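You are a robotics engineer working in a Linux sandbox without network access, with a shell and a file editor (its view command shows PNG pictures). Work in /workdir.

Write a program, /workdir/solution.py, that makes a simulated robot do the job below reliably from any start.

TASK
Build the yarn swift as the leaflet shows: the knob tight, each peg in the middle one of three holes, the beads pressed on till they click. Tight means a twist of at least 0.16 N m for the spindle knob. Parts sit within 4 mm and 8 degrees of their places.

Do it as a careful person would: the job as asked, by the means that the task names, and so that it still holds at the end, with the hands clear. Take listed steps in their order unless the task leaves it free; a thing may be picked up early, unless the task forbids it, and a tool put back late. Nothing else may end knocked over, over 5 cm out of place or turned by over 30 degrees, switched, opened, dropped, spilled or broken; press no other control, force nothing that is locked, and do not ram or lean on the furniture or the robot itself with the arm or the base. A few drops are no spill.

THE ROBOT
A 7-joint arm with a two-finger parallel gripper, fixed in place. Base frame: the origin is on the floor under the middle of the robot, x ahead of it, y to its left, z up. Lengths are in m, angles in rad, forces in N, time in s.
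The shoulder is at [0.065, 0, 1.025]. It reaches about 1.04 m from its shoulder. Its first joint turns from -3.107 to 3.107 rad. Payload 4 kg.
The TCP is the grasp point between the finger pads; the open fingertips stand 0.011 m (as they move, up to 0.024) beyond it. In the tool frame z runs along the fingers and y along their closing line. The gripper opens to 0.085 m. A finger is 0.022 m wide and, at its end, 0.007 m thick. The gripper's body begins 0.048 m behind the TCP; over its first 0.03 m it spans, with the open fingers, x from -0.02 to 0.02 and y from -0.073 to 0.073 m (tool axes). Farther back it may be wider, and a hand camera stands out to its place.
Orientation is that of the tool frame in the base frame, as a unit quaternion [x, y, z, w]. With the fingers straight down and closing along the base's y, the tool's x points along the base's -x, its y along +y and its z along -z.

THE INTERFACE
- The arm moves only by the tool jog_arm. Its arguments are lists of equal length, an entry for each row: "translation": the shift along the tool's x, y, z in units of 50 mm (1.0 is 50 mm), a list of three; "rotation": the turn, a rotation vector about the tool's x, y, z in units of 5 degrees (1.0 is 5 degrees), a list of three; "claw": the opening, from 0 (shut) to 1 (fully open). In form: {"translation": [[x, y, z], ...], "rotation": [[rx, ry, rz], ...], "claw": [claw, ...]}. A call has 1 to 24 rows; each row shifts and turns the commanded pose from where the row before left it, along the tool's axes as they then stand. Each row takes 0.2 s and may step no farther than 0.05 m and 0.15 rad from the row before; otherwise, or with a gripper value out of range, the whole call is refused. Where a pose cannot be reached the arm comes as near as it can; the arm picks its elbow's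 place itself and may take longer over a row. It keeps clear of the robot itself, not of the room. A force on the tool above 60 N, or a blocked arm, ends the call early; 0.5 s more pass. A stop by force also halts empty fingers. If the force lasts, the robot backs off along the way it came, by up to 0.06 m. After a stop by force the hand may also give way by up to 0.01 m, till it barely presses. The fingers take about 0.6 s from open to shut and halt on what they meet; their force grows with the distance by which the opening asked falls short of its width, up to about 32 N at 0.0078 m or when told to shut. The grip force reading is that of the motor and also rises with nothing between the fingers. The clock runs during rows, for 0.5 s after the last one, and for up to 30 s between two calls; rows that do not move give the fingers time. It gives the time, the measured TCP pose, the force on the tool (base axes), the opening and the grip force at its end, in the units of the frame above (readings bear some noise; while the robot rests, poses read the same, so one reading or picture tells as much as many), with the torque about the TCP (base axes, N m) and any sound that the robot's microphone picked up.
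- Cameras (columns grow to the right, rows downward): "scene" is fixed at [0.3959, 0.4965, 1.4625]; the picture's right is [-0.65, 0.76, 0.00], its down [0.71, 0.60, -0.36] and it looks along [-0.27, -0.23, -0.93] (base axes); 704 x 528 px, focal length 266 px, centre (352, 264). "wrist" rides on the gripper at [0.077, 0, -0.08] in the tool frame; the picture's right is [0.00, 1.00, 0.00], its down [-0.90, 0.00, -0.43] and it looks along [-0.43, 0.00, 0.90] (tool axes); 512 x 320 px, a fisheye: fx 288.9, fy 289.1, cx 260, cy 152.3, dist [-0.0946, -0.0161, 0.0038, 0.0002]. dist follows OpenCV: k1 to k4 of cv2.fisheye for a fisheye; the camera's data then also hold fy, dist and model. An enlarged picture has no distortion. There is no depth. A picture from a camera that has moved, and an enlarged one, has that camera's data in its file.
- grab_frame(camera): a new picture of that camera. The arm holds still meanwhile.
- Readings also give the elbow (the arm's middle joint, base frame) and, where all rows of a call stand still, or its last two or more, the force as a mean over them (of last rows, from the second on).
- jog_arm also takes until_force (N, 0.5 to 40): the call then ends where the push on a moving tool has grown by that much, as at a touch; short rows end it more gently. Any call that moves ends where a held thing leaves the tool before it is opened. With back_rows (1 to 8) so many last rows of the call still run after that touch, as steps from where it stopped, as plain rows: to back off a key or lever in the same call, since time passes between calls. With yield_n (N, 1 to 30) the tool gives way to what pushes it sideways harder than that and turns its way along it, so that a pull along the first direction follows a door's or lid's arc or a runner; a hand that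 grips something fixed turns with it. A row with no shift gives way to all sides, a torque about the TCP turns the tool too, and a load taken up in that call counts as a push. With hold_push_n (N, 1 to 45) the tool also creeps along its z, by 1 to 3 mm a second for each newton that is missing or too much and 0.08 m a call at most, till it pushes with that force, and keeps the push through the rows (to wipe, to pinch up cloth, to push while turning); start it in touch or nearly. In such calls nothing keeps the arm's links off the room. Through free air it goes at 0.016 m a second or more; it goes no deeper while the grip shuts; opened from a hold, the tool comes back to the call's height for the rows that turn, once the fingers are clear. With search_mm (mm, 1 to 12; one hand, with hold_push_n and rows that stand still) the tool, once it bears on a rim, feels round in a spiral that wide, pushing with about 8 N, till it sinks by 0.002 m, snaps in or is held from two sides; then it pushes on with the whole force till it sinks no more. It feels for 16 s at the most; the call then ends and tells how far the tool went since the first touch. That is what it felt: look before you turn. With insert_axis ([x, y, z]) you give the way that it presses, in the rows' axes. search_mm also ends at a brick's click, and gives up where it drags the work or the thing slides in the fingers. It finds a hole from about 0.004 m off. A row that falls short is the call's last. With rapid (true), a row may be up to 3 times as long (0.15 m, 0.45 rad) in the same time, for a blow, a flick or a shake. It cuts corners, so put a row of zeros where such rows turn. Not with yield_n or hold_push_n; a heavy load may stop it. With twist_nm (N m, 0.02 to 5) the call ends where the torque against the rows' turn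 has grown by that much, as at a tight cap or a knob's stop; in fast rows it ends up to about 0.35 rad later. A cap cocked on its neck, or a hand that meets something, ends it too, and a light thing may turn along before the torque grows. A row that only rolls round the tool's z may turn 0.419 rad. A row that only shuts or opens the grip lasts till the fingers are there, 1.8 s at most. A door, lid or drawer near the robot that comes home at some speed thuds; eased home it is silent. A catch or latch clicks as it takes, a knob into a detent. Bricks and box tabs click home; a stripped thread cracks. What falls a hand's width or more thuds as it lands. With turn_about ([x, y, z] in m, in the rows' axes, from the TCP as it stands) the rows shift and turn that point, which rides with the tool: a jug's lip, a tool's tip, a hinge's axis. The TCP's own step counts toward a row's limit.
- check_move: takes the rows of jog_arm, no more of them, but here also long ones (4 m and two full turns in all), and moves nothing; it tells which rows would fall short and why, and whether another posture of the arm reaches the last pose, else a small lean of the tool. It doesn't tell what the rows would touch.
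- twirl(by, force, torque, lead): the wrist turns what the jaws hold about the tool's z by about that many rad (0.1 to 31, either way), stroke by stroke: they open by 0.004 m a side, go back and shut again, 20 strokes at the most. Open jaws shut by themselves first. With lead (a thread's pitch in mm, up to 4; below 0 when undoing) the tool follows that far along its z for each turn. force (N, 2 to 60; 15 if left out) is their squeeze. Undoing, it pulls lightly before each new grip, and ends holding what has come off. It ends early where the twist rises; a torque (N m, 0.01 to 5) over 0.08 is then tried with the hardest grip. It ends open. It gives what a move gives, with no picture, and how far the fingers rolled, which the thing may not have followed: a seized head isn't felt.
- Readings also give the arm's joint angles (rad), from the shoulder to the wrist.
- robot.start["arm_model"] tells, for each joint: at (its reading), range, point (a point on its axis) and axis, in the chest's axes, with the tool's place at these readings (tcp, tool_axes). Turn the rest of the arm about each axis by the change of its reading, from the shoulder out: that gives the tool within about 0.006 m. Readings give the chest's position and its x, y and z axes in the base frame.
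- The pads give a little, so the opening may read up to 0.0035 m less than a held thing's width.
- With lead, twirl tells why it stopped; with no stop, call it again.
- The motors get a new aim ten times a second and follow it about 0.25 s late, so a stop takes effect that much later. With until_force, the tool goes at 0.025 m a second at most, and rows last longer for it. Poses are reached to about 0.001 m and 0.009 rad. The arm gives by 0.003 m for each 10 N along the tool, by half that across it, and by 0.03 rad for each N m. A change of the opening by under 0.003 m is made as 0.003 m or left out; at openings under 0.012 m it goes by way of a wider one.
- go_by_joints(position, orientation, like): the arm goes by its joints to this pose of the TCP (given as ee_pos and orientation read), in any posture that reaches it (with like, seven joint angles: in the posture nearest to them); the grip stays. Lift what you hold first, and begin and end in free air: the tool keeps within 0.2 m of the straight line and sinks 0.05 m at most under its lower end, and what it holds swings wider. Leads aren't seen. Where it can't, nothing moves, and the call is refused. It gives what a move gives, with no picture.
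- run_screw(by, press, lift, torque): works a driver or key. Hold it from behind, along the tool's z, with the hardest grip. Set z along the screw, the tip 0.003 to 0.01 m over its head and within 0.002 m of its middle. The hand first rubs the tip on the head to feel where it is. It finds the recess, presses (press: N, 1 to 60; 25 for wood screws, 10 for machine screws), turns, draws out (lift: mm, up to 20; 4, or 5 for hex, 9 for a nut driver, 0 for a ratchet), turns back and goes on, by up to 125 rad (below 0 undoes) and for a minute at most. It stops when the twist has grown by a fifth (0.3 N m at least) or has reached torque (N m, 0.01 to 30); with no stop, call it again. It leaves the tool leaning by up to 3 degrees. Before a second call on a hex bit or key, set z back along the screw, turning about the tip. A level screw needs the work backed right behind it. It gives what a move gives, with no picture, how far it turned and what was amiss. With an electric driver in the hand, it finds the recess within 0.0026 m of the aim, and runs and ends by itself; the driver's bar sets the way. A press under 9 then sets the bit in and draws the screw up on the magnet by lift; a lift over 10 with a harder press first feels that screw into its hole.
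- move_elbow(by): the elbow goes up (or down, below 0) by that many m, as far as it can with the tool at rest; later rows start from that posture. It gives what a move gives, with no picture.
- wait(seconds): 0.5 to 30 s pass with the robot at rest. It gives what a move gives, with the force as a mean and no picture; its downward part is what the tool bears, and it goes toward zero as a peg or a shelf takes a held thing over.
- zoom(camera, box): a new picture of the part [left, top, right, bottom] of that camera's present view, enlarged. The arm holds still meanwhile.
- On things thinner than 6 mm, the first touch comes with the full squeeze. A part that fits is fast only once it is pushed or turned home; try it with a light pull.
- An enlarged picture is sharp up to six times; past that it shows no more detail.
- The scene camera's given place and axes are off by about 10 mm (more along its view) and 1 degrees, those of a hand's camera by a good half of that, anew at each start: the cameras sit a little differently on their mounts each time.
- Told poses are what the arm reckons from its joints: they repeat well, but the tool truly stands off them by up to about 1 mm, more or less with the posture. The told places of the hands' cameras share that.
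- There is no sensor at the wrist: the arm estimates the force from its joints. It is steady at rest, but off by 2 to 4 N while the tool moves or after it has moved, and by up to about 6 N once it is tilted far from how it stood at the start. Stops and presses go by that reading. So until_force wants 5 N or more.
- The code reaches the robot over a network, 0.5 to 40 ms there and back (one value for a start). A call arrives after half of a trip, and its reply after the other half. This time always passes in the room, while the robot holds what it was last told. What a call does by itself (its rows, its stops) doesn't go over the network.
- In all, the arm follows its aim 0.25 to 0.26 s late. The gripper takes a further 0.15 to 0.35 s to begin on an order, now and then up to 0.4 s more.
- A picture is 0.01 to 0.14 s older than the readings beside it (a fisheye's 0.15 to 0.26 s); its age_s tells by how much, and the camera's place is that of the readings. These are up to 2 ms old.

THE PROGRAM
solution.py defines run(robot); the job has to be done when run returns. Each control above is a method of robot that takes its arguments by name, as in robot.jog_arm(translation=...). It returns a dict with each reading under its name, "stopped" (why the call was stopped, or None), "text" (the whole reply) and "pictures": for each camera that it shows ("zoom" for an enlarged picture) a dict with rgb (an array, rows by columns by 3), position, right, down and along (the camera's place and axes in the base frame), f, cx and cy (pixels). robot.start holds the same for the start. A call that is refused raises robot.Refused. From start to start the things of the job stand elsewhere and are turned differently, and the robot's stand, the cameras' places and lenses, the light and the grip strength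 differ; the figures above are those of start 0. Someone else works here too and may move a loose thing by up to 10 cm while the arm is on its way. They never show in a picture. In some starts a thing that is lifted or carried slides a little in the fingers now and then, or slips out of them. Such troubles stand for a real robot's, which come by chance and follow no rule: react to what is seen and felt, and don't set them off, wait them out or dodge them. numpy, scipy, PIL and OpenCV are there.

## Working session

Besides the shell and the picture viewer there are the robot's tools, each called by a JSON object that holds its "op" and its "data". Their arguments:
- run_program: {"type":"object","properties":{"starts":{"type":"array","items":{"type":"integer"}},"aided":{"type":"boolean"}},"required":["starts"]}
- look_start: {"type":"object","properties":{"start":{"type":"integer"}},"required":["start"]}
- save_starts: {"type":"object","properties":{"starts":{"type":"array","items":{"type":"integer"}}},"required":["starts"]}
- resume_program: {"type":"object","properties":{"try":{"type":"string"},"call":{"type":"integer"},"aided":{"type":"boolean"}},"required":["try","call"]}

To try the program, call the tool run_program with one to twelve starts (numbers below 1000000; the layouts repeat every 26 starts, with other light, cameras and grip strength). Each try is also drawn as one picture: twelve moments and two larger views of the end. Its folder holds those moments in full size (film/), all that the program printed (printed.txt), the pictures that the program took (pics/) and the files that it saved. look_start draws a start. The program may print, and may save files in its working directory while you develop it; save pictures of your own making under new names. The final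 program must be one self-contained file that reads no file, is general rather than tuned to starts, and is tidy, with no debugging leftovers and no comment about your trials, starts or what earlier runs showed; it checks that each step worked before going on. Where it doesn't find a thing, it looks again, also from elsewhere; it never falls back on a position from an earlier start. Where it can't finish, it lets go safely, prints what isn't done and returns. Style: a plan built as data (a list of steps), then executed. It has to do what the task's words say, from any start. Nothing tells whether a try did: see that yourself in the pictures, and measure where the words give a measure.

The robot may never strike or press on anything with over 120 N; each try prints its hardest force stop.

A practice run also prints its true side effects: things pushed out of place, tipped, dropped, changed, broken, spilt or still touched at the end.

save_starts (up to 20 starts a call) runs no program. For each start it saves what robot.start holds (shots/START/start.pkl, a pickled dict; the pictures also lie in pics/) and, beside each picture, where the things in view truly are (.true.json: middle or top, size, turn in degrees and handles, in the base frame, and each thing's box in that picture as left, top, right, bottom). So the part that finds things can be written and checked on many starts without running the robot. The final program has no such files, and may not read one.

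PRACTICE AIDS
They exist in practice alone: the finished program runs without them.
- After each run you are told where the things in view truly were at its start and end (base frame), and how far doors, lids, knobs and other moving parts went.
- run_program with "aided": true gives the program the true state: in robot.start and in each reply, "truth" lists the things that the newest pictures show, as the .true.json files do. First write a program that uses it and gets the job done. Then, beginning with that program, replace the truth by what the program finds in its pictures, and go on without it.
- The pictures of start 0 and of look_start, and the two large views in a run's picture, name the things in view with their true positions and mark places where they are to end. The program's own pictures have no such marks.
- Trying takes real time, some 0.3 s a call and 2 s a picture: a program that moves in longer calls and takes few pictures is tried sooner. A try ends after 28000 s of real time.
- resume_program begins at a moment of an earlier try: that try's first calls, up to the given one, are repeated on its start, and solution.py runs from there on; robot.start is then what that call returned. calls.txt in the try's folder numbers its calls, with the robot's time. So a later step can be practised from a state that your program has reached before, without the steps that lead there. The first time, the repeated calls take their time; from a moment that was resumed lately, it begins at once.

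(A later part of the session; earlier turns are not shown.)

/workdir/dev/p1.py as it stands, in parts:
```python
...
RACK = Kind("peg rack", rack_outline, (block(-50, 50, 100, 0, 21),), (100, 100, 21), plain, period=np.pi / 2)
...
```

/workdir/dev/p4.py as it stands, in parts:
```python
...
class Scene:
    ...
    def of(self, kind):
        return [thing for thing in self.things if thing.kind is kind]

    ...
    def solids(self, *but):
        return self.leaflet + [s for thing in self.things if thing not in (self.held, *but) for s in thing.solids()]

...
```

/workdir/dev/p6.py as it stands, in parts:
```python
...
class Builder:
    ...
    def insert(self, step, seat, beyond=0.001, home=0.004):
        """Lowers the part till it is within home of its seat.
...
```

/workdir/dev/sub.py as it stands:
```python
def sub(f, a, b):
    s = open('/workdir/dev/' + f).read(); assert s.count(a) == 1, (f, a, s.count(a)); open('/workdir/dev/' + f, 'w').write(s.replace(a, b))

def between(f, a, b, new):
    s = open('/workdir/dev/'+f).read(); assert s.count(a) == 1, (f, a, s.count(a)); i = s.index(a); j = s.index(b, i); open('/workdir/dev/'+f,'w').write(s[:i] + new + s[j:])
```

{"op": "run_program", "data": {"starts": [58,62,63,78,79,80], "aided": true}}

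```text
start 58: the program ran to its end; ended at 703 s after 402 calls; force stops 0; side effects: none; picture: runs/053_start58/film.png
truly, at the start (base frame, m): swift base middle [0.522, 0.51, 0.794], turned -135.0 degrees; ball bearing middle [0.734, 0.31, 0.745], turned 92.0 degrees; thrust washer middle [0.781, 0.155, 0.744], turned -133.0 degrees; brass collar middle [0.448, 0.383, 0.746], turned -68.0 degrees; pale arm middle [0.337, 0.395, 0.751], turned -47.0 degrees; dark arm middle [0.22, 0.389, 0.751], turned 136.0 degrees; yarn peg middle [0.55, 0.125, 0.795], turned 126.0 degrees; yarn rest disc middle [0.137, 0.57, 0.745], turned -86.0 degrees; yarn peg middle [0.591, 0.155, 0.795], turned 126.0 degrees; yarn rest disc middle [0.059, 0.755, 0.745], turned -108.0 degrees; yarn peg middle [0.58, 0.085, 0.795], turned 126.0 degrees; yarn rest disc middle [0.335, 0.608, 0.745], turned -57.0 degrees; yarn peg middle [0.62, 0.114, 0.795], turned 126.0 degrees; yarn rest disc middle [0.101, 0.674, 0.745], turned 174.0 degrees; spindle knob middle [0.528, 0.349, 0.749], turned 57.0 degrees; peg bead middle [0.368, 0.463, 0.75], turned -174.0 degrees
truly, at the end (base frame, m): swift base middle [0.523, 0.51, 0.794], turned -136.0 degrees; thrust washer middle [0.523, 0.51, 0.797], turned -84.0 degrees; brass collar middle [0.523, 0.51, 0.83], turned -32.0 degrees; pale arm middle [0.524, 0.509, 0.813], turned 171.0 degrees; dark arm middle [0.524, 0.51, 0.813], turned 81.0 degrees; yarn peg middle [0.55, 0.125, 0.795], turned 126.0 degrees; yarn rest disc middle [0.137, 0.57, 0.745], turned -86.0 degrees; yarn peg middle [0.591, 0.155, 0.795], turned 126.0 degrees; yarn rest disc middle [0.059, 0.755, 0.745], turned -108.0 degrees; yarn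 peg middle [0.58, 0.085, 0.795], turned 126.0 degrees; yarn rest disc middle [0.335, 0.608, 0.745], turned -57.0 degrees; yarn peg middle [0.62, 0.114, 0.795], turned 126.0 degrees; yarn rest disc middle [0.101, 0.674, 0.745], turned 174.0 degrees; spindle knob middle [0.523, 0.51, 0.846], turned 70.0 degrees; peg bead middle [0.266, 0.66, 0.75], turned -20.0 degrees; peg bead middle [0.343, 0.69, 0.75], turned 116.0 degrees
ball bearing on the spindle: the ball bearing doesn't go on
Traceback (most recent call last):
TypeError: slice indices must be integers or None or have an __index__ method

start 62: the program ran to its end; ended at 691 s after 397 calls; force stops 0; side effects: none; picture: runs/053_start62/film.png
truly, at the start (base frame, m): swift base middle [0.344, 0.568, 0.794], turned -40.0 degrees; ball bearing middle [0.463, 0.102, 0.745], turned 147.0 degrees; thrust washer middle [0.488, 0.319, 0.744], turned 173.0 degrees; brass collar middle [0.531, 0.443, 0.746], turned -122.0 degrees; pale arm middle [0.251, 0.424, 0.751], turned -39.0 degrees; dark arm middle [0.139, 0.406, 0.751], turned -47.0 degrees; yarn peg middle [0.492, 0.177, 0.795], turned 149.0 degrees; yarn rest disc middle [0.105, 0.678, 0.745], turned -54.0 degrees; yarn peg middle [0.518, 0.22, 0.795], turned 149.0 degrees; yarn rest disc middle [0.005, 0.645, 0.745], turned -40.0 degrees; yarn peg middle [0.535, 0.151, 0.795], turned 149.0 degrees; yarn rest disc middle [0.212, 0.614, 0.745], turned 41.0 degrees; yarn peg middle [0.561, 0.194, 0.795], turned 149.0 degrees; yarn rest disc middle [-0.104, 0.657, 0.745], turned 150.0 degrees; spindle knob middle [0.414, 0.366, 0.749], turned 26.0 degrees; peg bead middle [0.397, 0.441, 0.75], turned 141.0 degrees
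truly, at the end (base frame, m): swift base middle [0.321, 0.558, 0.794], turned -39.0 degrees; thrust washer middle [0.321, 0.558, 0.797], turned -163.0 degrees; brass collar middle [0.32, 0.558, 0.83], turned -99.0 degrees; pale arm middle [0.32, 0.558, 0.813], turned -172.0 degrees; dark arm middle [0.32, 0.558, 0.813], turned -82.0 degrees; yarn peg middle [0.492, 0.177, 0.795], turned 149.0 degrees; yarn rest disc middle [0.105, 0.678, 0.745], turned -54.0 degrees; yarn peg middle [0.518, 0.22, 0.795], turned 149.0 degrees; yarn peg middle [0.535, 0.151, 0.795], turned 149.0 degrees; yarn rest disc middle [0.186, 0.648, 0.745], turned 41.0 degrees; yarn peg middle [0.561, 0.194, 0.795], turned 149.0 degrees; spindle knob middle [0.321, 0.558, 0.846], turned 87.0 degrees; peg bead middle [0.397, 0.441, 0.75], turned 141.0 degrees; peg bead middle [0.083, 0.606, 0.75], turned 165.0 degrees; peg bead middle [0.097, 0.754, 0.75], turned -158.0 degrees; peg bead middle [0.027, 0.821, 0.75], turned 119.0 degrees
Traceback (most recent call last):
TypeError: slice indices must be integers or None or have an __index__ method

start 63: the program ran to its end; ended at 770 s after 434 calls; force stops 0; side effects: none; picture: runs/053_start63/film.png
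truly, at the start (base frame, m): swift base middle [0.428, 0.535, 0.794], turned -132.0 degrees; ball bearing middle [0.534, 0.465, 0.745], turned -77.0 degrees; thrust washer middle [0.652, 0.206, 0.744], turned 12.0 degrees; brass collar middle [0.598, 0.292, 0.746], turned -80.0 degrees; pale arm middle [0.273, 0.406, 0.751], turned -46.0 degrees; dark arm middle [0.242, 0.322, 0.751], turned -49.0 degrees; yarn peg middle [0.507, 0.103, 0.795], turned 129.0 degrees; yarn rest disc middle [0.131, 0.633, 0.745], turned -168.0 degrees; yarn peg middle [0.546, 0.134, 0.795], turned 129.0 degrees; yarn rest disc middle [-0.015, 0.612, 0.745], turned 138.0 degrees; yarn peg middle [0.538, 0.064, 0.795], turned 129.0 degrees; yarn rest disc middle [-0.002, 0.753, 0.745], turned -150.0 degrees; yarn peg middle [0.577, 0.095, 0.795], turned 129.0 degrees; yarn rest disc middle [0.174, 0.812, 0.745], turned 92.0 degrees; spindle knob middle [0.456, 0.317, 0.749], turned -30.0 degrees; peg bead middle [0.312, 0.619, 0.75], turned -46.0 degrees
truly, at the end (base frame, m): swift base middle [0.428, 0.534, 0.794], turned -132.0 degrees; thrust washer middle [0.429, 0.535, 0.797], turned 53.0 degrees; brass collar middle [0.429, 0.534, 0.83], turned -39.0 degrees; pale arm middle [0.428, 0.534, 0.813], turned -169.0 degrees; dark arm middle [0.429, 0.534, 0.813], turned -80.0 degrees; yarn peg middle [0.507, 0.103, 0.795], turned 129.0 degrees; yarn rest disc middle [0.131, 0.633, 0.745], turned -168.0 degrees; yarn peg middle [0.546, 0.134, 0.795], turned 129.0 degrees; yarn rest disc middle [-0.015, 0.612, 0.745], turned 138.0 degrees; yarn peg middle [0.538, 0.064, 0.795], turned 129.0 degrees; yarn rest disc middle [-0.002, 0.753, 0.745], turned -150.0 degrees; yarn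 peg middle [0.577, 0.095, 0.795], turned 129.0 degrees; yarn rest disc middle [0.174, 0.812, 0.745], turned 92.0 degrees; spindle knob middle [0.428, 0.534, 0.846], turned 1.0 degrees; peg bead middle [0.312, 0.619, 0.75], turned -46.0 degrees; peg bead middle [0.245, 0.689, 0.75], turned 169.0 degrees
ball bearing on the spindle: the ball bearing doesn't go on
Traceback (most recent call last):
TypeError: slice indices must be integers or None or have an __index__ method

start 78: the program ran to its end; ended at 691 s after 390 calls; force stops 0; side effects: none; picture: runs/053_start78/film.png
truly, at the start (base frame, m): swift base middle [0.361, 0.499, 0.794], turned 44.0 degrees; ball bearing middle [0.427, 0.255, 0.745], turned 151.0 degrees; thrust washer middle [0.475, 0.172, 0.744], turned 26.0 degrees; brass collar middle [0.431, 0.381, 0.746], turned -102.0 degrees; pale arm middle [0.242, 0.42, 0.751], turned -42.0 degrees; dark arm middle [0.168, 0.381, 0.751], turned -42.0 degrees; yarn peg middle [0.571, 0.198, 0.795], turned 159.0 degrees; yarn rest disc middle [0.28, 0.619, 0.745], turned 57.0 degrees; yarn peg middle [0.589, 0.245, 0.795], turned 159.0 degrees; yarn rest disc middle [0.183, 0.705, 0.745], turned -26.0 degrees; yarn peg middle [0.618, 0.18, 0.795], turned 159.0 degrees; yarn rest disc middle [0.233, 0.546, 0.745], turned 42.0 degrees; yarn peg middle [0.636, 0.227, 0.795], turned 159.0 degrees; yarn rest disc middle [0.074, 0.616, 0.745], turned -55.0 degrees; spindle knob middle [0.485, 0.331, 0.749], turned -41.0 degrees; peg bead middle [0.154, 0.608, 0.75], turned 49.0 degrees
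truly, at the end (base frame, m): swift base middle [0.362, 0.499, 0.794], turned 44.0 degrees; thrust washer middle [0.362, 0.499, 0.797], turned 64.0 degrees; brass collar middle [0.362, 0.5, 0.83], turned 156.0 degrees; pale arm middle [0.362, 0.499, 0.813], turned -176.0 degrees; dark arm middle [0.362, 0.5, 0.813], turned -86.0 degrees; yarn peg middle [0.571, 0.198, 0.795], turned 159.0 degrees; yarn rest disc middle [0.28, 0.619, 0.745], turned 57.0 degrees; yarn peg middle [0.589, 0.245, 0.795], turned 159.0 degrees; yarn rest disc middle [0.183, 0.705, 0.745], turned -26.0 degrees; yarn peg middle [0.618, 0.18, 0.795], turned 159.0 degrees; yarn rest disc middle [-0.006, 0.664, 0.745], turned 75.0 degrees; yarn peg middle [0.636, 0.227, 0.795], turned 159.0 degrees; yarn rest disc middle [0.074, 0.616, 0.745], turned -55.0 degrees; spindle knob middle [0.362, 0.499, 0.846], turned -24.0 degrees; peg bead middle [0.154, 0.608, 0.75], turned 49.0 degrees; peg bead middle [0.205, 0.776, 0.75], turned -163.0 degrees
Traceback (most recent call last):
TypeError: slice indices must be integers or None or have an __index__ method

start 79: the program ran to its end; ended at 682 s after 401 calls; force stops 0; side effects: none; picture: runs/053_start79/film.png
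truly, at the start (base frame, m): swift base middle [0.504, 0.515, 0.794], turned -47.0 degrees; ball bearing middle [0.67, 0.431, 0.745], turned -62.0 degrees; thrust washer middle [0.796, 0.108, 0.744], turned -116.0 degrees; brass collar middle [0.71, 0.258, 0.746], turned -153.0 degrees; pale arm middle [0.411, 0.383, 0.751], turned -50.0 degrees; dark arm middle [0.308, 0.359, 0.751], turned -41.0 degrees; yarn peg middle [0.547, 0.106, 0.795], turned 157.0 degrees; yarn rest disc middle [0.055, 0.641, 0.745], turned -79.0 degrees; yarn peg middle [0.566, 0.152, 0.795], turned 157.0 degrees; yarn rest disc middle [0.372, 0.676, 0.745], turned -34.0 degrees; yarn peg middle [0.593, 0.087, 0.795], turned 157.0 degrees; yarn rest disc middle [0.265, 0.845, 0.745], turned -80.0 degrees; yarn peg middle [0.612, 0.133, 0.795], turned 157.0 degrees; yarn rest disc middle [0.43, 0.627, 0.745], turned -44.0 degrees; spindle knob middle [0.619, 0.352, 0.749], turned 80.0 degrees; peg bead middle [0.356, 0.564, 0.75], turned -90.0 degrees
truly, at the end (base frame, m): swift base middle [0.502, 0.492, 0.794], turned -44.0 degrees; thrust washer middle [0.501, 0.491, 0.797], turned -78.0 degrees; brass collar middle [0.501, 0.491, 0.83], turned -115.0 degrees; pale arm middle [0.502, 0.491, 0.813], turned -172.0 degrees; dark arm middle [0.502, 0.491, 0.813], turned -82.0 degrees; yarn peg middle [0.547, 0.106, 0.795], turned 157.0 degrees; yarn rest disc middle [0.055, 0.641, 0.745], turned -79.0 degrees; yarn peg middle [0.566, 0.152, 0.795], turned 157.0 degrees; yarn rest disc middle [0.372, 0.676, 0.745], turned -34.0 degrees; yarn peg middle [0.593, 0.087, 0.795], turned 157.0 degrees; yarn rest disc middle [0.265, 0.845, 0.745], turned -80.0 degrees; yarn peg middle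 [0.612, 0.133, 0.795], turned 157.0 degrees; yarn rest disc middle [0.43, 0.627, 0.745], turned -44.0 degrees; spindle knob middle [0.502, 0.492, 0.846], turned 109.0 degrees; peg bead middle [0.356, 0.564, 0.75], turned -90.0 degrees; peg bead middle [0.239, 0.572, 0.75], turned -4.0 degrees
Traceback (most recent call last):
TypeError: slice indices must be integers or None or have an __index__ method

start 80: the program ran to its end; ended at 645 s after 357 calls; force stops 0; side effects: none; picture: runs/053_start80/film.png
truly, at the start (base frame, m): swift base middle [0.56, 0.428, 0.794], turned -52.0 degrees; ball bearing middle [0.79, 0.265, 0.745], turned -112.0 degrees; thrust washer middle [0.549, 0.128, 0.744], turned 176.0 degrees; brass collar middle [0.742, 0.03, 0.746], turned 85.0 degrees; pale arm middle [0.409, 0.397, 0.751], turned -47.0 degrees; dark arm middle [0.329, 0.379, 0.751], turned -50.0 degrees; yarn peg middle [0.663, 0.15, 0.795], turned 133.0 degrees; yarn rest disc middle [0.293, 0.777, 0.745], turned -23.0 degrees; yarn peg middle [0.699, 0.184, 0.795], turned 133.0 degrees; yarn rest disc middle [0.168, 0.729, 0.745], turned 98.0 degrees; yarn peg middle [0.697, 0.113, 0.795], turned 133.0 degrees; yarn rest disc middle [0.249, 0.586, 0.745], turned -120.0 degrees; yarn peg middle [0.734, 0.148, 0.795], turned 133.0 degrees; yarn rest disc middle [0.42, 0.635, 0.745], turned -18.0 degrees; spindle knob middle [0.611, 0.216, 0.749], turned 113.0 degrees; peg bead middle [0.462, 0.544, 0.75], turned 32.0 degrees
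truly, at the end (base frame, m): swift base middle [0.561, 0.428, 0.794], turned -52.0 degrees; thrust washer middle [0.561, 0.429, 0.797], turned -143.0 degrees; brass collar middle [0.561, 0.428, 0.83], turned 113.0 degrees; pale arm middle [0.561, 0.429, 0.813], turned 175.0 degrees; dark arm middle [0.561, 0.429, 0.813], turned -95.0 degrees; yarn peg middle [0.663, 0.15, 0.795], turned 133.0 degrees; yarn rest disc middle [0.293, 0.777, 0.745], turned -23.0 degrees; yarn peg middle [0.699, 0.184, 0.795], turned 133.0 degrees; yarn rest disc middle [0.168, 0.729, 0.745], turned 98.0 degrees; yarn peg middle [0.697, 0.113, 0.795], turned 133.0 degrees; yarn rest disc middle [0.249, 0.586, 0.745], turned -120.0 degrees; yarn peg middle [0.734, 0.148, 0.795], turned 133.0 degrees; yarn rest disc middle [0.42, 0.635, 0.745], turned -18.0 degrees; spindle knob middle [0.561, 0.428, 0.846], turned 134.0 degrees; peg bead middle [0.462, 0.544, 0.75], turned 32.0 degrees; peg bead middle [0.374, 0.574, 0.75], turned 23.0 degrees
ball bearing on the spindle: the ball bearing doesn't go on
Traceback (most recent call last):
TypeError: slice indices must be integers or None or have an __index__ method
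```

```bash
cd /workdir; grep -n "on_rack" -n dev/p*.py; ls runs | tail -10
```

```text
dev/p6.py:183:        on_rack = thing.kind is PEG and thing.middle[2] > TABLE + 0.012
dev/p6.py:184:        return self.scene.solids(thing, *self.scene.of(RACK)[:on_rack])
052_start58
052_start59
052_start60
052_start61
053_start58
053_start62
053_start63
053_start78
053_start79
053_start80
```

```bash
cd /workdir; cat dev/p6.py
```

```text
# ---------------------------------------------------------------- the work

ATTEMPTS = 12
KNOB_TWIST = 0.3            # N m; well over the 0.16 that count as tight
KNOB_TURNS = 3.5            # a knob that is tight sooner than this sits cocked on its thread
HARDEST_PRESS = 42.0        # N
HEIGHT_BLUR = 0.003         # a picture from above doesn't tell smaller changes of height
SEARCHES = ((10, 2.5), (20, 2.5), (20, 4), (24, 2.5))   # the push (N) and the spiral's width (mm)
SMALL = (BEARING, WASHER, COLLAR, KNOB, DISC, BEAD)


@dataclass(frozen=True)
class Step:
    title: str
    action: Callable
    kind: Kind = None
    depth: float = 0.0      # mm that the part goes down from where it meets its spindle, hole or peg
    end: int = None         # the end of the cross, counted round from the pale arm's; None for the spindle
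    finish: Callable = None


class Builder:
    """Carries out the steps of the plan."""

    def __init__(self, robot):
        self.robot = robot
        self.hand = Hand(robot)
        self.eye = Eye(self.hand)
        self.scene = Scene(self.eye)
        self.table_bearing = bearing(self.hand.pose.p)
        self.planned = None     # the pose that the swift is to have, with x along the pale arm
        self.cross = None       # the pose that it has
        self.done = {}          # the finished steps, with the things that they fitted
        self.hold = None        # the held part's pose in the tool's frame
        self.tried = []         # the attitudes of this step's earlier grips
        self.jammed = []        # the yaws at which this step's part didn't go on

    def attempt(self, step):
        if self.scene.held and not self.hand.holding:
            self.look_after_slip()
        self.done[step] = step.action(self, step)
        self.tried, self.jammed = [], []

    # Moving about

    @property
    def part(self):
        """The pose of the held part."""
        return self.hand.pose @ self.hold

    def in_hand(self):
        return Thing(self.scene.held.kind, self.part).solids() if self.scene.held else []

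    def hiding(self, thing):
        return self.scene.solids(thing) + self.in_hand()

    def balls(self):
        balls = hand_balls(max(self.hand.width, self.hand.opening))
        if not self.scene.held:
            return balls
        points = Thing(self.scene.held.kind, self.hold).surface()
        return np.vstack([balls, np.column_stack([points, np.zeros(len(points))])])

    def travel(self, goal):
        """Goes through free air, by the joints wherever their way keeps close to the route."""
        hand, balls, solids = self.hand, self.balls(), self.scene.solids()
        hand.aim = hand.pose
        if hand.stuck or strain(hand.angles[None])[0] > least_strain(hand.pose) + 12:
            hand.unwind()
        route = plan_route(hand, goal, balls, solids)
        while route:
            slack = np.clip(0.4 * room([*solids, TABLETOP], route, balls), 0.003, 0.015)
            count, angles = plan_hop(hand, route, slack)
            if not (hand.hop(route[count - 1], angles) if count else hand.follow(route[:2])):
                hand.shift(0.02 * UP, 0.005)
                raise Trouble("the hand met something on its way")
            route = route[count or 2:]
        if norm(hand.pose.p - goal.p) > 0.008 or norm(turn_between(hand.pose.R, goal.R)) > 0.05:
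            hand.settle(goal, within=3 * MM)

    def open_wide(self):
        """Gets empty fingers out of the camera's way."""
        if not self.scene.held and self.hand.opening < FULL_OPENING:
            self.hand.set_opening(FULL_OPENING)

    def look_from(self, distance, lean, angle, charting=False):
        """Looks down on the table from this distance from the shoulder."""
        camera = at_height(SHOULDER + distance * heading(angle), TABLE + 0.38)
        self.travel(within_reach(self.eye.tool_for(camera, angle, lean * DEG, 0)))
        self.open_wide()
        self.scene.notice(charting)

    def look_over(self, point):
        distance = np.clip(radius(point) - 0.02, 0.36, 0.66)
        self.look_from(distance, np.interp(radius(point), (0.5, 0.85), (25, 45)), bearing(point))

    def look_after_slip(self):
        self.scene.forget(self.scene.held)
        self.scene.held = None
        self.hand.rest(2)
        self.look_over(self.hand.pose.p)

    # Getting ready

    def find_table(self, step):
        picture = self.robot.start["pictures"]["scene"]
        chart = Map(View(picture, told_pose(picture)), reach=1.2)
        self.table_bearing = middle_bearing(chart.points[chart.bare], self.table_bearing)

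    def survey(self):
        self.scene = Scene(self.eye)
        way = 1 if bearing(self.hand.pose.p) < self.table_bearing else -1
        for distance, lean, by in SURVEY:
            self.look_from(distance, lean, self.table_bearing + way * by * DEG, charting=True)
        self.table_bearing = middle_bearing(GRID[self.scene.table], self.table_bearing)

    def search(self, found):
        """Looks from one place after the other till found() holds."""
        for distance, lean, by in SECOND_LOOKS + SURVEY:
            if found():
                return True
            self.look_from(distance, lean, self.table_bearing + by * DEG)
        return found()

    def calibrate(self, step):
        """Finds how the camera really sits, by viewing a disc from all round."""
        self.survey()
        if not self.search(lambda: self.scene.of(DISC)):
            raise Lost("no disc is to be seen")
        solids, balls = self.scene.solids(), hand_balls(FULL_OPENING)

        def stands(disc):
            tools = [self.eye.tool_for(disc.top, bearing(disc.top) + by * DEG, lean * DEG, distance, aside)
                     for by, lean, distance, aside in CALIBRATION]
            return [tool for tool, free in zip(tools, room(solids, tools, balls))
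                    if free > 0.022 and not overreach(tool) and least_strain(tool) < 5]

        disc = max(self.scene.of(DISC), key=lambda disc: len(stands(disc)) - abs(radius(disc.top) - 0.58))
        sightings, pose = [], disc.pose
        for tool in stands(disc):
            self.travel(tool)
            view = self.eye.look(disc.top, 0.045)
            match = max((view.match(DISC, pose + rise * UP, 0.025, give=(5, 5, 8, 0, 0, 0))
                         for rise in (0, 0.006, -0.006)), key=lambda match: match.quality)
            if match.quality > 0.6:
                pose = match.pose
                sightings.append((view.camera, Thing(DISC, match.pose).top))
        if len(sightings) < 6:
            raise Trouble("too few views of the disc")
        self.eye.calibrate(sightings)

    def find_parts(self, step):
        self.survey()
        if not self.search(lambda: not self.scene.missing()):
            raise Trouble("not found: " + ", ".join(kind.name for kind in self.scene.missing()))

    def make_room(self, step):
        """Slides the base within reach and takes away the parts over which the cross would stand."""
        if self.scene.held:
            self.put_aside()
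        base = self.find(BASE)
        if not self.planned or norm(self.planned.p - base.pose.p) > 0.05:
            self.planned = plan_swift(self.scene)
        shift = flat(self.planned.p - base.pose.p)
        for thing in self.scene.loose(*SMALL):
            sweep = base.pose.p + np.linspace(0, 1, 5)[:, None] * shift
            crowded = norm(shift) > 0.008 and norm(thing.pose.p - sweep).min() < 0.082 + thing.kind.size[0] / 2 * MM
            later = swift_at(self.planned)[:{BEARING: 1, WASHER: 1, COLLAR: 3, KNOB: 3}.get(thing.kind)]
            pick = plan_pick(thing, thing.kind.leans[:2], self.scene.solids(thing, base) + solids_of(later))
            if thing in self.scene.things and (crowded or pick is None or pick.cost > 4 or pick.way_out[:2].any()):
                self.take(thing, ANY_LEAN)
                self.put_aside()
        if norm(shift) > 0.008:
            self.grasp(base, BASE.leans)
            self.hand.shift(flat(self.planned.p - self.part.p) + 0.0025 * UP, 0.002, still=2)
            self.hand.shift(-0.0025 * UP, still=1)
            self.let_go(upright(at_height(self.part.p, TABLE)), TABLE)
        self.cross = upright(base.pose.p, self.planned.yaw)

    # Taking and putting down

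    def obstacles(self, thing):
        on_rack = thing.kind is PEG and thing.middle[2] > TABLE + 0.012
        return self.scene.solids(thing, *self.scene.of(RACK)[:on_rack])

    def find(self, kind):
        """The handiest loose thing of this kind; if none is known, looks under the hand and then all over the table."""
        if not self.scene.loose(kind):
            self.look_over(self.hand.pose.p)
            if not self.search(lambda: self.scene.loose(kind)):
                raise Lost(f"the {kind.name} is nowhere to be seen")

        def cost(thing):
            pick = plan_pick(thing, kind.leans[:2], self.obstacles(thing))
            return (pick.cost if pick else 1000) + radius(thing.pose.p)

        return min(self.scene.loose(kind), key=cost)

    def grasp(self, thing, leans, use=lambda hold: 0.0):
        """Shuts the fingers on a thing and gives the way out. use(hold) is the cost of what is to be done with it."""
        kind, hand = thing.kind, self.hand

        def plan():
            def extra(tool, hold):
                return use(hold) + 2 * sum(norm(turn_between(tool.R, axes)) < 0.3 for axes in self.tried)

            pick = plan_pick(thing, leans, self.obstacles(thing), extra)
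            if pick is None:
                self.uncover(thing)
                raise Trouble(f"the fingers couldn't get at the {kind.name}")
            return pick

        pick = plan()
        yaw, lean = yaw_and_lean(pick.tool.R)
        self.travel(within_reach(self.eye.tool_for(thing.spot, yaw, max(lean, 15 * DEG), 0.32)))
        self.open_wide()
        self.scene.notice()
        if thing not in self.scene.things:
            raise Trouble(f"the {kind.name} has been moved")
        pick = plan()
        self.tried.append(pick.tool.R)
        hand.set_opening(kind.width * MM + FINGER_PLAY)
        self.travel(pick.tool + pick.way_out)
        view = self.eye.look([thing.pose.p, thing.top], min(0.11, kind.size[0] / 2 * MM + 0.02))
        match = sight(view, kind, thing.pose, 0.014, self.scene.solids(thing))
        if match.quality < 0.4:
            self.scene.forget(thing)
            self.look_over(thing.pose.p)
            raise Trouble(f"the {kind.name} isn't where it was")
        change = match.pose @ thing.pose.inverse()
        moved = norm(match.pose.p - thing.pose.p) > 0.02 or norm(turn_between(match.pose.R, thing.pose.R)) > 0.5
        thing.pose = match.pose
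        if moved:
            raise Trouble(f"the {kind.name} has been moved")
        self.seize(thing, replace(pick, part=change @ pick.part, tool=change @ pick.tool))
        return pick.way_out

    def seize(self, thing, pick):
        self.pinch(thing.kind, pick.tool, pick.way_out)
        hold = self.hand.pose.inverse() @ pick.part
        self.scene.held, self.hold = thing, hold + (0, -hold.p[1], 0)

    def pinch(self, kind, tool, way_out):
        """Goes in to this pose and shuts the fingers; backs out unless they then hold a part of this kind."""
        hand = self.hand
        hand.settle(tool + 0.7 * way_out, within=1.2 * MM)
        reached = self.approach(tool)
        if reached:
            hand.settle(tool, within=0.8 * MM)
            hand.set_opening(0)
        if not reached or abs(hand.width - kind.width * MM) > 0.003:
            hand.set_opening(kind.width * MM + FINGER_PLAY)
            hand.line(tool + way_out, 0.008)
            raise Trouble(f"the fingers missed the {kind.name}")
        hand.holding = hand.width

    def take(self, thing, leans, use=lambda hold: 0.0):
        way_out = self.grasp(thing, leans, use)
        self.hand.shift(way_out * (1 if way_out[:2].any() else 0.55), 0.006)

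    def uncover(self, thing):
        """Gets a thing that the fingers can't take into the open, or else looks at it anew."""
        if not any(remedy(thing) for remedy in (self.shift_bead, self.turn_cross_off, self.clear_beside, self.drag)):
            self.scene.forget(thing)
            self.look_over(thing.pose.p)

    def shift_bead(self, thing):
        """Takes a toppled bead to a handier spot; it is nearly a ball, so any grip will do."""
        if thing.kind is not BEAD or not thing.pose.toppled:
            return False
        thing.pose = Pose(thing.spot)
        if pick := plan_pick(thing, ANY_LEAN, self.obstacles(thing)):
            self.hand.set_opening(BEAD.width * MM + FINGER_PLAY)
            self.travel(pick.tool + pick.way_out)
            self.seize(thing, pick)
            self.hand.shift(pick.way_out, 0.006)
            self.put_aside()
        return bool(pick)

    def turn_cross_off(self, thing):
        swift = [other for other in self.scene.things if other.fitted]
        rest = self.scene.solids(thing, *swift)
        for angle in np.array([0, 10, -10, 20, -20, 30, -30, 45, -45] if self.crossed() else []) * DEG:
            angle += wrap(self.planned.yaw - self.cross.yaw, np.pi / 2)
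            turned = [Thing(other.kind, about(self.cross.p, angle) @ other.pose) for other in swift]
            clear = distance_to(rest, np.vstack([other.surface() for other in turned[1:]])).min() > 0.005
            if abs(angle) > 4 * DEG and clear and plan_pick(thing, thing.kind.leans, rest + solids_of(turned)):
                self.turn_cross(angle)
                return True
        return False

    def clear_beside(self, thing):
        """Takes a neighbour of a thing aside."""
        for other in sorted(self.scene.loose(*SMALL), key=lambda other: norm(other.pose.p - thing.pose.p)):
            if other is not thing and distance_to(thing.solids(), other.pose.p) < 0.07:
                if plan_pick(other, ANY_LEAN, self.obstacles(other)):
                    self.take(other, ANY_LEAN)
                    self.put_aside()
                    return True
        return False

    def drag(self, thing):
        """Draws a small thing over the table under the shut fingertips."""
        way = thing.kind in SMALL and plan_drag(thing, self.scene.spots(), self.obstacles(thing))
        if way:
            hand, (tool, shift) = self.hand, way
            hand.set_opening(0)
            self.travel(tool + 0.06 * UP)
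            hand.line(tool + 0.006 * UP, 0.006)
            hand.settle(tool + 0.004 * UP, within=1.2 * MM)
            hand.shift(-0.007 * UP, 0.001, still=1)
            hand.shift(shift, 0.003, still=2)
            hand.shift(0.06 * UP, 0.006)
            thing.pose = thing.pose + shift
        return bool(way)

    def approach(self, tool):
        """Goes to this pose with care; False if something is in the way."""
        for _ in range(3):
            before = self.hand.pose.p
            if self.hand.line(tool, 0.004, until_force=9) or norm(self.hand.pose.p - tool.p) < 2.5 * MM:
< truncated lines 322-439 >
...[0], BASE.size[2] * MM * UP
        if step.kind is not PEG:
            return self.fitted(PEG, step.end), PEG.size[2] * MM * UP
        arm = self.scene.of(ARMS[step.end % 2])[0]
        holes = [np.array([way * PEG_RADIUS, 0, arm.kind.size[2] * MM]) for way in (-1, 1)]
        return arm, max(holes, key=lambda hole: arm.pose.R @ hole @ heading(self.cross.yaw + step.end * np.pi / 2))

    def place(self, step):
        """The part's pose when it is home."""
        carrier, mouth = self.carrier(step)
        return upright(carrier.pose.out(mouth) - step.depth * MM * UP, self.cross.yaw + (step.kind is DARK_ARM) * np.pi / 2)

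    def seat(self, step, hold):
        """The cost of getting the part home in this hold, and its pose there, turned to suit."""
        if not workable(hold):
            return np.inf, None
        place, carrier = self.place(step), self.carrier(step)[0]
        beside = [thing for thing in self.scene.things if thing is carrier or thing.fitted and
                  (thing.kind in ARMS or norm(flat(thing.pose.p - place.p)) < 0.02)]
        return plan_seat(step.kind, hold, place, step.depth * MM + 0.004, self.scene.solids(*beside),
                         square=step.end is not None, shun=self.jammed)

    def fetch(self, step):
        if not self.base_in_place():
            self.make_room(step)
        if self.scene.held and (self.scene.held.kind is not step.kind or self.seat(step, self.hold)[1] is None):
            self.put_aside()
        if self.scene.held:
            return
        astray = wrap(self.planned.yaw - self.cross.yaw, np.pi / 2)
        if self.crossed() and abs(astray) > 15 * DEG and not self.tried:
            self.tried.append(self.hand.pose.R)
            self.turn_cross(astray)
        thing, costs = self.find(step.kind), {}

        def use(hold):
            if hold.p.tobytes() not in costs:
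                costs[hold.p.tobytes()] = min(self.seat(step, hold)[0], 100)
            return costs[hold.p.tobytes()]

        if step.kind is KNOB and not plan_pick(thing, KNOB.leans, self.obstacles(thing)):
            self.take(thing, ANY_LEAN)
            self.put_aside()
        self.take(thing, step.kind.leans, use)
        if self.seat(step, self.hold)[1] is None:
            self.put_aside()
            self.take(thing, step.kind.leans, use)

    def measure_hold(self, view):
        """Finds how the part sits in the fingers, where it may have slid or tipped."""
        kind, part = self.scene.held.kind, self.part
        give = (5, 2, 3, 1, 1 if kind in (BEAD, KNOB) else 5, 8 if kind is KNOB else 2 * (kind.period > 0))
        best = view.match(kind, part, 0.006, give=give, axes=part.R)
        pinch = Pose(self.hand.pose.out([0, 0, fingertip(self.hand.width) - 0.006]), part.R)
        for tip, drop in ((0, 0), (0, 6), (12, 0), (-12, 0), (25, 0), (-25, 0)):
            if best.quality > 0.6:
                break
            start = pinch @ Pose(-drop * MM * UP, turn([0, tip * DEG, 0])) @ pinch.inverse() @ part
            match = view.match(kind, start, 0.014, give=give, axes=part.R)
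            best = match if match.quality > best.quality + 0.08 else best
        if best.quality < 0.35:
            self.put_aside()
            raise Trouble(f"the {kind.name} doesn't sit well in the fingers")
        rise = best.pose.p[2] - part.p[2]
        self.hold = self.hand.pose.inverse() @ (best.pose + -rise * (abs(rise) < HEIGHT_BLUR) * UP)

    def measure_carrier(self, view, carrier):
        """Finds exactly where a fitted thing is, and with it the rest."""
        kind = PEG_TOP if carrier.kind is PEG else carrier.kind
        turns = kind.period > 0
        match = max((view.match(kind, carrier.pose, reach, self.hiding(carrier), give=(5, 5, 0, 0, 0, 4 * turns))
                     for reach in (0.004, 0.012)), key=lambda match: match.quality)
        if match.quality < 0.4 + 15 * norm(match.pose.p - carrier.pose.p):
            self.inspect()
            raise Trouble("the swift isn't where it was")
        if carrier.kind is BASE:
            self.move_swift(Pose(match.pose.p - self.cross.p))
        elif turns:
            self.move_swift(match.pose @ carrier.pose.inverse())
        carrier.pose = match.pose

    def stand_by(self, step):
        """Holds the part beside its place, where the camera sees both. Gives the part's pose when it is home."""
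        kind, seat = step.kind, self.seat(step, self.hold)[1]
        if seat is None:
            raise Trouble(f"the {kind.name}'s place is out of reach")
        mouth = seat.p + step.depth * MM * UP + 0.008 * heading(np.arange(8) * np.pi / 4)
        aside = 0.03 + kind.size[1] / 2 * MM
        stands = []
        for rank, way in enumerate([-seat.R[:, 0], seat.R[:, 1], -seat.R[:, 1], seat.R[:, 0]]):
            part = seat + ((step.depth + 20) * MM * UP + aside * way)
            tool = part @ self.hold.inverse()
            shown = self.eye.foresee(tool).shows(mouth, others=Thing(kind, part).solids()).mean()
            clearance = room(self.scene.solids(), [tool], self.balls())[0]
            stands.append((0.1 * rank - 2 * shown + 200 * overreach(tool) + 200 * max(0, 0.012 - clearance), tool))
        self.travel(min(stands, key=lambda stand: stand[0])[1])
        return seat

    def aim(self, step):
        """Sees the held part and its place in one picture, and sets the part just over it. Gives its seat."""
        kind = step.kind
        for _ in range(3):
            yaw = self.stand_by(step).yaw - self.cross.yaw
            if step.end is None and kind is not DARK_ARM or self.watch_arms() < 3 * DEG:
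                break
        carrier, mouth = self.carrier(step)
        ends = [self.part.p, self.part.out(kind.size[2] * MM * UP)]
        view = self.eye.look([carrier.pose.out(mouth), *ends], 0.07 if step.end is None else 0.04)
        self.measure_hold(view)
        if kind is DARK_ARM:
            self.measure_carrier(view, self.scene.of(PALE_ARM)[0])
        self.measure_carrier(view, carrier)
        seat = upright(self.place(step).p, self.cross.yaw + yaw)
        over = (seat + (step.depth + 4) * MM * UP) @ self.hold.inverse()
        self.hand.line(over + 0.008 * UP, 0.012)
        self.hand.settle(over, self.hold.p)
        return seat

    def back_out(self, step, seat, why):
        """Lifts the held part off its place again and gives up this attempt."""
        self.hand.shift(max(0.0, seat.p[2] + (step.depth + 12) * MM - self.part.p[2]) * UP, 0.002)
        raise Trouble(f"the {step.kind.name} {why}")

    def insert(self, step, seat, beyond=0.001, home=0.004):
        """Lowers the part till it is within home of its seat.

        One that bears on the spindle is felt round for its way, unless it is a ring that may yet go on at another yaw.
        """
        hand, gap = self.hand, self.lower(seat, beyond)
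        for push, width in SEARCHES if step.end is None and (step.kind.period or len(self.jammed) > 2) else []:
            if gap > home:
                hand.follow([], still=4, hold_push_n=push, search_mm=width, insert_axis=(-UP @ hand.pose.R).tolist())
                hand.aim = hand.pose
                gap = self.lower(seat, beyond)
        if gap > home:
            self.jammed.append(seat.yaw)
            self.back_out(step, seat, "doesn't go on")

    def set_on_cross(self, step, seat):
        """Brings the part to its seat without a drop or a load, either of which can shake pegs out of the cross."""
        self.insert(step, seat, beyond=-0.5 * MM)
        for _ in range(3):
            short = seat.p[2] + 0.5 * MM - self.part.p[2]
            if abs(short) > 0.6 * MM:
                self.hand.shift(short * UP, 0.001, still=2)
        self.measure_swift(self.eye.wide())
        if norm(flat(self.place(step).p - self.part.p)) > 0.005:
            self.back_out(step, seat, "has gone past its place")

    def press_on(self, step):
        """Presses a bead home with the shut fingertips; a hard press aims inward, or the base would tip."""
        hand, bead = self.hand, self.fitted(BEAD, step.end)
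        self.open_wide()
        for _ in range(3):
            planned = upright(bead.pose.p, self.cross.yaw)
            tool = plan_press(planned, self.scene.solids(bead))
            self.travel(tool + 0.03 * UP)
            if self.watch_arms() < 3 * DEG:
                break
        self.measure_carrier(self.eye.look([bead.pose.p, bead.top], 0.03), bead)
        tool = tool + (bead.pose.p - planned.p)
        hand.set_opening(0)
        hand.line(tool + 0.008 * UP, 0.008)
        hand.settle(tool + 0.003 * UP)
        over, unloaded, inward = hand.aim, hand.force[2], heading(self.cross.yaw + (step.end + 2) * np.pi / 2)
        hand.heard = ""
        while not hand.heard and hand.force[2] < unloaded + HARDEST_PRESS and hand.pose.p[2] > tool.p[2] - 0.014:
            if not hand.shift(0.002 * (0.4 * (hand.force[2] > unloaded + 13) * inward - UP), still=2):
                break
        clicked = bool(hand.heard) and hand.pose.p[2] > tool.p[2] - 0.014
        hand.line(over, 0.001)
        hand.line(tool + 0.03 * UP, 0.008)
        if not clicked:
            raise Trouble("the bead doesn't click")
        return bead

    def twirl(self, by, torque):
        """Turns the knob; gives the angle and whether the twist has reached torque."""
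        hand = self.hand
        hand.holding = 0.0
        hand.note(self.robot.twirl(by=by, force=15, torque=torque, lead=float(np.sign(by))))
        hand.aim = hand.pose
        return abs(hand.reply.get("fingers rolled", 0.0)), "rose to the torque" in (hand.reply["stopped"] or "")

    def screw_on(self, step, seat):
        self.insert(step, seat, home=0.0095)
        rolled = 0.0
        for _ in range(8):
            angle, tight = self.twirl(20, KNOB_TWIST)
            rolled += angle
            if tight and rolled > KNOB_TURNS * 2 * np.pi:
                return
            if tight:
                rolled -= self.twirl(-rolled - np.pi, 2 * KNOB_TWIST)[0]
        raise Lost("the knob doesn't get tight")

    def fit(self, step):
        self.fetch(step)
        seat = self.aim(step)
        step.finish(self, step, seat)
        seat = upright(self.place(step).p, seat.yaw)
        thing = self.let_go(seat, seat.p[2] + step.depth * MM)
        thing.fitted = self.scene.of(BASE)[0].fitted = True
        self.watch_arms()
        if not self.sees(thing):
            self.scene.forget(thing)
            raise Trouble(f"the {step.kind.name} isn't in its place")
        return thing

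    def sees(self, thing):
        """Whether a fitted part sits in its place, as seen from here or else from other sides."""
        kind = thing.kind
        for by in (None, 0, 50, -50):
            if by is not None:
                yaw = bearing(thing.top) + by * DEG
                self.travel(within_reach(self.eye.tool_for(thing.top, yaw, 35 * DEG, 0.24, (0, -0.05))))
                self.watch_arms()
            if len(self.eye.foresee(self.hand.pose).outline(kind, thing.pose, self.hiding(thing))[0]) < kind.telling:
                continue
            view = self.eye.look([thing.pose.p, thing.top], min(0.1, kind.size[0] / 2 * MM + 0.02))
            match = view.match(kind, thing.pose, 0.005, self.hiding(thing), give=(3, 3, 5, 1, 1, 8 * (kind.period > 0)),
                               yaws=np.array([0, 12, -12] if kind is KNOB else [0]) * DEG)
            blur = HEIGHT_BLUR + 0.03 * norm(view.camera.p - thing.top)
            if match.quality > 0.5 and abs(match.pose.p[2] - thing.pose.p[2]) < blur:
                return True
        return False

    def inspect(self, step=None):
        """Looks the swift over; the steps whose parts have come off its arms are to be done again."""
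        self.find_swift()
        ends = {thing: earlier.end for earlier, thing in self.done.items() if earlier.end is not None}
        capped = [end for thing, end in ends.items() if thing.kind is BEAD]
        gone = [thing for thing, end in ends.items() if not (thing.kind is PEG and end in capped or self.sees(thing))]
        for thing in gone:
            self.scene.forget(thing)
        self.done = {earlier: thing for earlier, thing in self.done.items() if thing not in gone}
        if gone:
            raise Trouble("come off: " + ", ".join(thing.kind.name for thing in gone))

    def withdraw(self, step=None):
        """Puts down what the fingers hold and takes the hand up and away from the work."""
        if self.scene.held and self.hand.holding:
            self.put_aside()
        self.scene.held = None
        away = at_height(SHOULDER + 0.42 * heading(self.table_bearing), TABLE + 0.32)
        self.travel(Pose(away, attitude(self.table_bearing, 10 * DEG)))

    def give_up(self):
        try:
            self.withdraw()
        except (Trouble, self.robot.Refused):
            self.hand.set_opening(self.hand.width + FINGER_PLAY)


def solids_of(things):
    return [solid for thing in things for solid in thing.solids()]


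def fitting(title, kind, depth, finish, end=None):
    return Step(title, Builder.fit, kind, depth, end, finish)


PLAN = [
    Step("find the table", Builder.find_table),
    Step("calibrate the hand camera", Builder.calibrate),
    Step("find the parts", Builder.find_parts),
    Step("make room round the base", Builder.make_room),
    fitting("ball bearing on the spindle", BEARING, 66, Builder.insert),
    fitting("thrust washer on the bearing", WASHER, 55, Builder.insert),
    fitting("pale arm, notch up", PALE_ARM, 46, Builder.insert),
    fitting("dark arm across it, notch down", DARK_ARM, 46, Builder.insert),
    fitting("brass collar on the arms", COLLAR, 24, Builder.insert),
    fitting("knob, screwed tight", KNOB, 11.5, Builder.screw_on),
    *[fitting(f"peg {end + 1} in its middle hole", PEG, 17.2, Builder.set_on_cross, end) for end in range(4)],
    Step("check the pegs", Builder.inspect),
    *[fitting(f"disc {end + 1} over its peg", DISC, 83.8, Builder.set_on_cross, end) for end in range(4)],
    *[step for end in range(4) for step in (
        fitting(f"bead {end + 1} on its peg", BEAD, 8, Builder.set_on_cross, end),
        Step(f"bead {end + 1} pressed till it clicks", Builder.press_on, end=end))],
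    Step("check the discs and beads", Builder.inspect),
    Step("hand clear", Builder.withdraw),
]


def run(robot):
    builder, failures = Builder(robot), Counter()
    while to_do := [step for step in PLAN if step not in builder.done]:
        step = to_do[0]
        try:
            builder.attempt(step)
        except (Trouble, robot.Refused) as trouble:
            print(f"{step.title}: {trouble}")
            failures[step] += 1
            if isinstance(trouble, Lost) or failures[step] >= ATTEMPTS:
                print("Not done: " + "; ".join(later.title for later in PLAN[:-1] if later not in builder.done))
                return builder.give_up()
    print("The yarn swift is built.")
```

```bash
cd /workdir; python3 - <<'E'
import sys; sys.path.insert(0,'dev')
from sub import sub
sub('p6.py','''        return self.scene.solids(thing, *self.scene.of(RACK)[:on_rack])''','''        return self.scene.solids(thing, *(self.scene.of(RACK) if on_rack else []))''')
E
sed -n 180,186p dev/p6.py; cat dev/mk.sh; sed -n 318,442p dev/p6.py
```

```text
    # Taking and putting down

    def obstacles(self, thing):
        on_rack = thing.kind is PEG and thing.middle[2] > TABLE + 0.012
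        return self.scene.solids(thing, *(self.scene.of(RACK) if on_rack else []))

    def find(self, kind):
#!/bin/bash
# usage: mk.sh [extra python line]
cd /workdir; cat dev/p1.py dev/p2.py dev/p3.py dev/p4.py dev/p5.py dev/p6.py dev/dbg.py > solution.py; echo "$1" >> solution.py; python3 -c "import ast;ast.parse(open('solution.py').read())"; python3 -m pyflakes solution.py 2>/dev/null | head
        """Goes to this pose with care; False if something is in the way."""
        for _ in range(3):
            before = self.hand.pose.p
            if self.hand.line(tool, 0.004, until_force=9) or norm(self.hand.pose.p - tool.p) < 2.5 * MM:
                return True
            if norm(self.hand.pose.p - before) < 2 * MM:
                break
        return False

    def lower(self, seat, beyond):
        """Lowers the held part till it bears or is this far beyond seat. Gives its height over seat."""
        for _ in range(3):
            before = self.part.p[2]
            way = (self.hand.aim @ self.hold).p[2] - seat.p[2] + beyond
            if way < 0.5 * MM or self.hand.shift(-way * UP, 0.0025, until_force=9) or before - self.part.p[2] < 1.5 * MM:
                break
        return self.part.p[2] - seat.p[2]

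    def release(self, kind, clear_of):
        """Opens the fingers round a part of this kind and lifts them over this height."""
        hand = self.hand
        hand.set_opening(kind.width * MM + FINGER_PLAY)
        hand.line(highest_above(hand.pose, max(hand.pose.p[2] + 0.05, clear_of + 0.04)), 0.008)

    def let_go(self, pose, clear_of):
        """Releases the held part, which then has this pose."""
        thing, self.scene.held = self.scene.held, None
        thing.pose = pose
        self.release(thing.kind, max(clear_of, thing.top[2]))
        return thing

    def put_aside(self):
        seat = plan_put(self.scene, self.hold, solids_of(swift_at(self.planned)) if self.planned else [])
        if seat is None:
            raise Trouble(f"the {self.scene.held.kind.name} can't be put down")
        self.travel((seat + 0.033 * UP) @ self.hold.inverse())
        self.lower(seat, beyond=0.002)
        self.let_go(Pose(at_height(self.part.p, seat.p[2]), seat.R), TABLE)

    # Keeping track of the swift, whose arms turn at the lightest touch

    def crossed(self):
        return any(arm.fitted for arm in self.scene.of(DARK_ARM))

    def landmark(self):
        """The outline that shows best where the swift is, and its pose."""
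        for kind, arm in ((CROSS, DARK_ARM), (PALE_ARM, PALE_ARM)):
            if any(thing.fitted for thing in self.scene.of(arm)):
                return kind, self.cross + ARM_HEIGHT * UP
        return BASE, self.cross

    def move_swift(self, change):
        """Takes note that the base, with all that is on it, has made this move."""
        for thing in self.scene.things:
            if thing.fitted or thing.kind is BASE:
                thing.pose = change @ thing.pose
        self.cross = change @ self.cross

    def measure_swift(self, view, reach=0.004):
        """Finds how the swift has shifted, by up to reach, and how its arms have turned. False if it doesn't show."""
        kind, pose = self.landmark()
        for half in np.minimum([2 * DEG, np.pi], kind.period / 2):
            yaws = np.linspace(-half, half, 2 * round(half / (1.6 * DEG)) + 1)
            match = view.match(kind, pose, reach, self.in_hand(), give=(1, 1, 0, 0, 0, 3 * (half > 0)), yaws=yaws)
            if match.quality > 0.5:
                break
        if match.quality > 0.35:
            self.move_swift(match.pose @ pose.inverse())
        return match.quality > 0.35

    def watch_arms(self):
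        """Waits till the arms, if any are on, stand still. Gives the angle by which they had turned."""
        first = self.cross.yaw
        for _ in range(10 * (self.landmark()[0] is not BASE)):
            last = self.cross.yaw
            if not self.measure_swift(self.eye.wide()):
                self.find_swift()
                return np.pi
            if abs(wrap(self.cross.yaw - last)) < 0.3 * DEG:
                break
        return abs(wrap(self.cross.yaw - first))

    def find_swift(self):
        """Looks from high up for where the swift stands and how its arms lie."""
        for by in np.array([0, 40, -40]) * DEG:
            self.travel(within_reach(self.eye.tool_for(self.cross.p, bearing(self.cross.p) + by, 20 * DEG, 0.45)))
            view = self.eye.look(self.cross.p, 0.25)
            if self.measure_swift(view) or self.measure_swift(view, 0.11):
                return
        raise Lost("the swift is nowhere to be seen")

    def turn_cross(self, angle):
        """Takes the cross by an end and turns it."""
        hand, goal = self.hand, self.cross.yaw + angle
        arms = [arm for kind in ARMS for arm in self.scene.of(kind)]
        hand.set_opening(CROSS.width * MM + FINGER_PLAY)
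        for _ in range(3):
            self.travel(plan_turn(self.cross, wrap(goal - self.cross.yaw), self.scene.solids(*arms)) + 0.06 * UP)
            if self.watch_arms() < 2 * DEG:
                break
        angle = wrap(goal - self.cross.yaw)
        self.pinch(CROSS, plan_turn(self.cross, angle, self.scene.solids(*arms)), 0.06 * UP)
        turns = np.linspace(0, angle, 2 + int(abs(angle) / (1.5 * DEG)))[1:]
        hand.follow([about(self.cross.p, by) @ hand.aim for by in turns], still=3)
        self.move_swift(about(self.cross.p, angle))
        self.release(CROSS, TABLE)
        self.watch_arms()

    # Fitting

    def fitted(self, kind, end):
        return next(thing for step, thing in self.done.items() if step.kind is kind and step.end == end)

    def base_in_place(self):
        return any(base.fitted or norm(base.pose.p - self.planned.p) < 0.015 for base in self.scene.of(BASE))

    def carrier(self, step):
        """The thing that takes this step's part, and where the part first meets it, in that thing's frame."""
        if not self.base_in_place():
            raise Trouble("the base has been moved")
        if step.end is None:
            return self.scene.of(BASE)[0], BASE.size[2] * MM * UP
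        if step.kind is not PEG:
            return self.fitted(PEG, step.end), PEG.size[2] * MM * UP
        arm = self.scene.of(ARMS[step.end % 2])[0]
```

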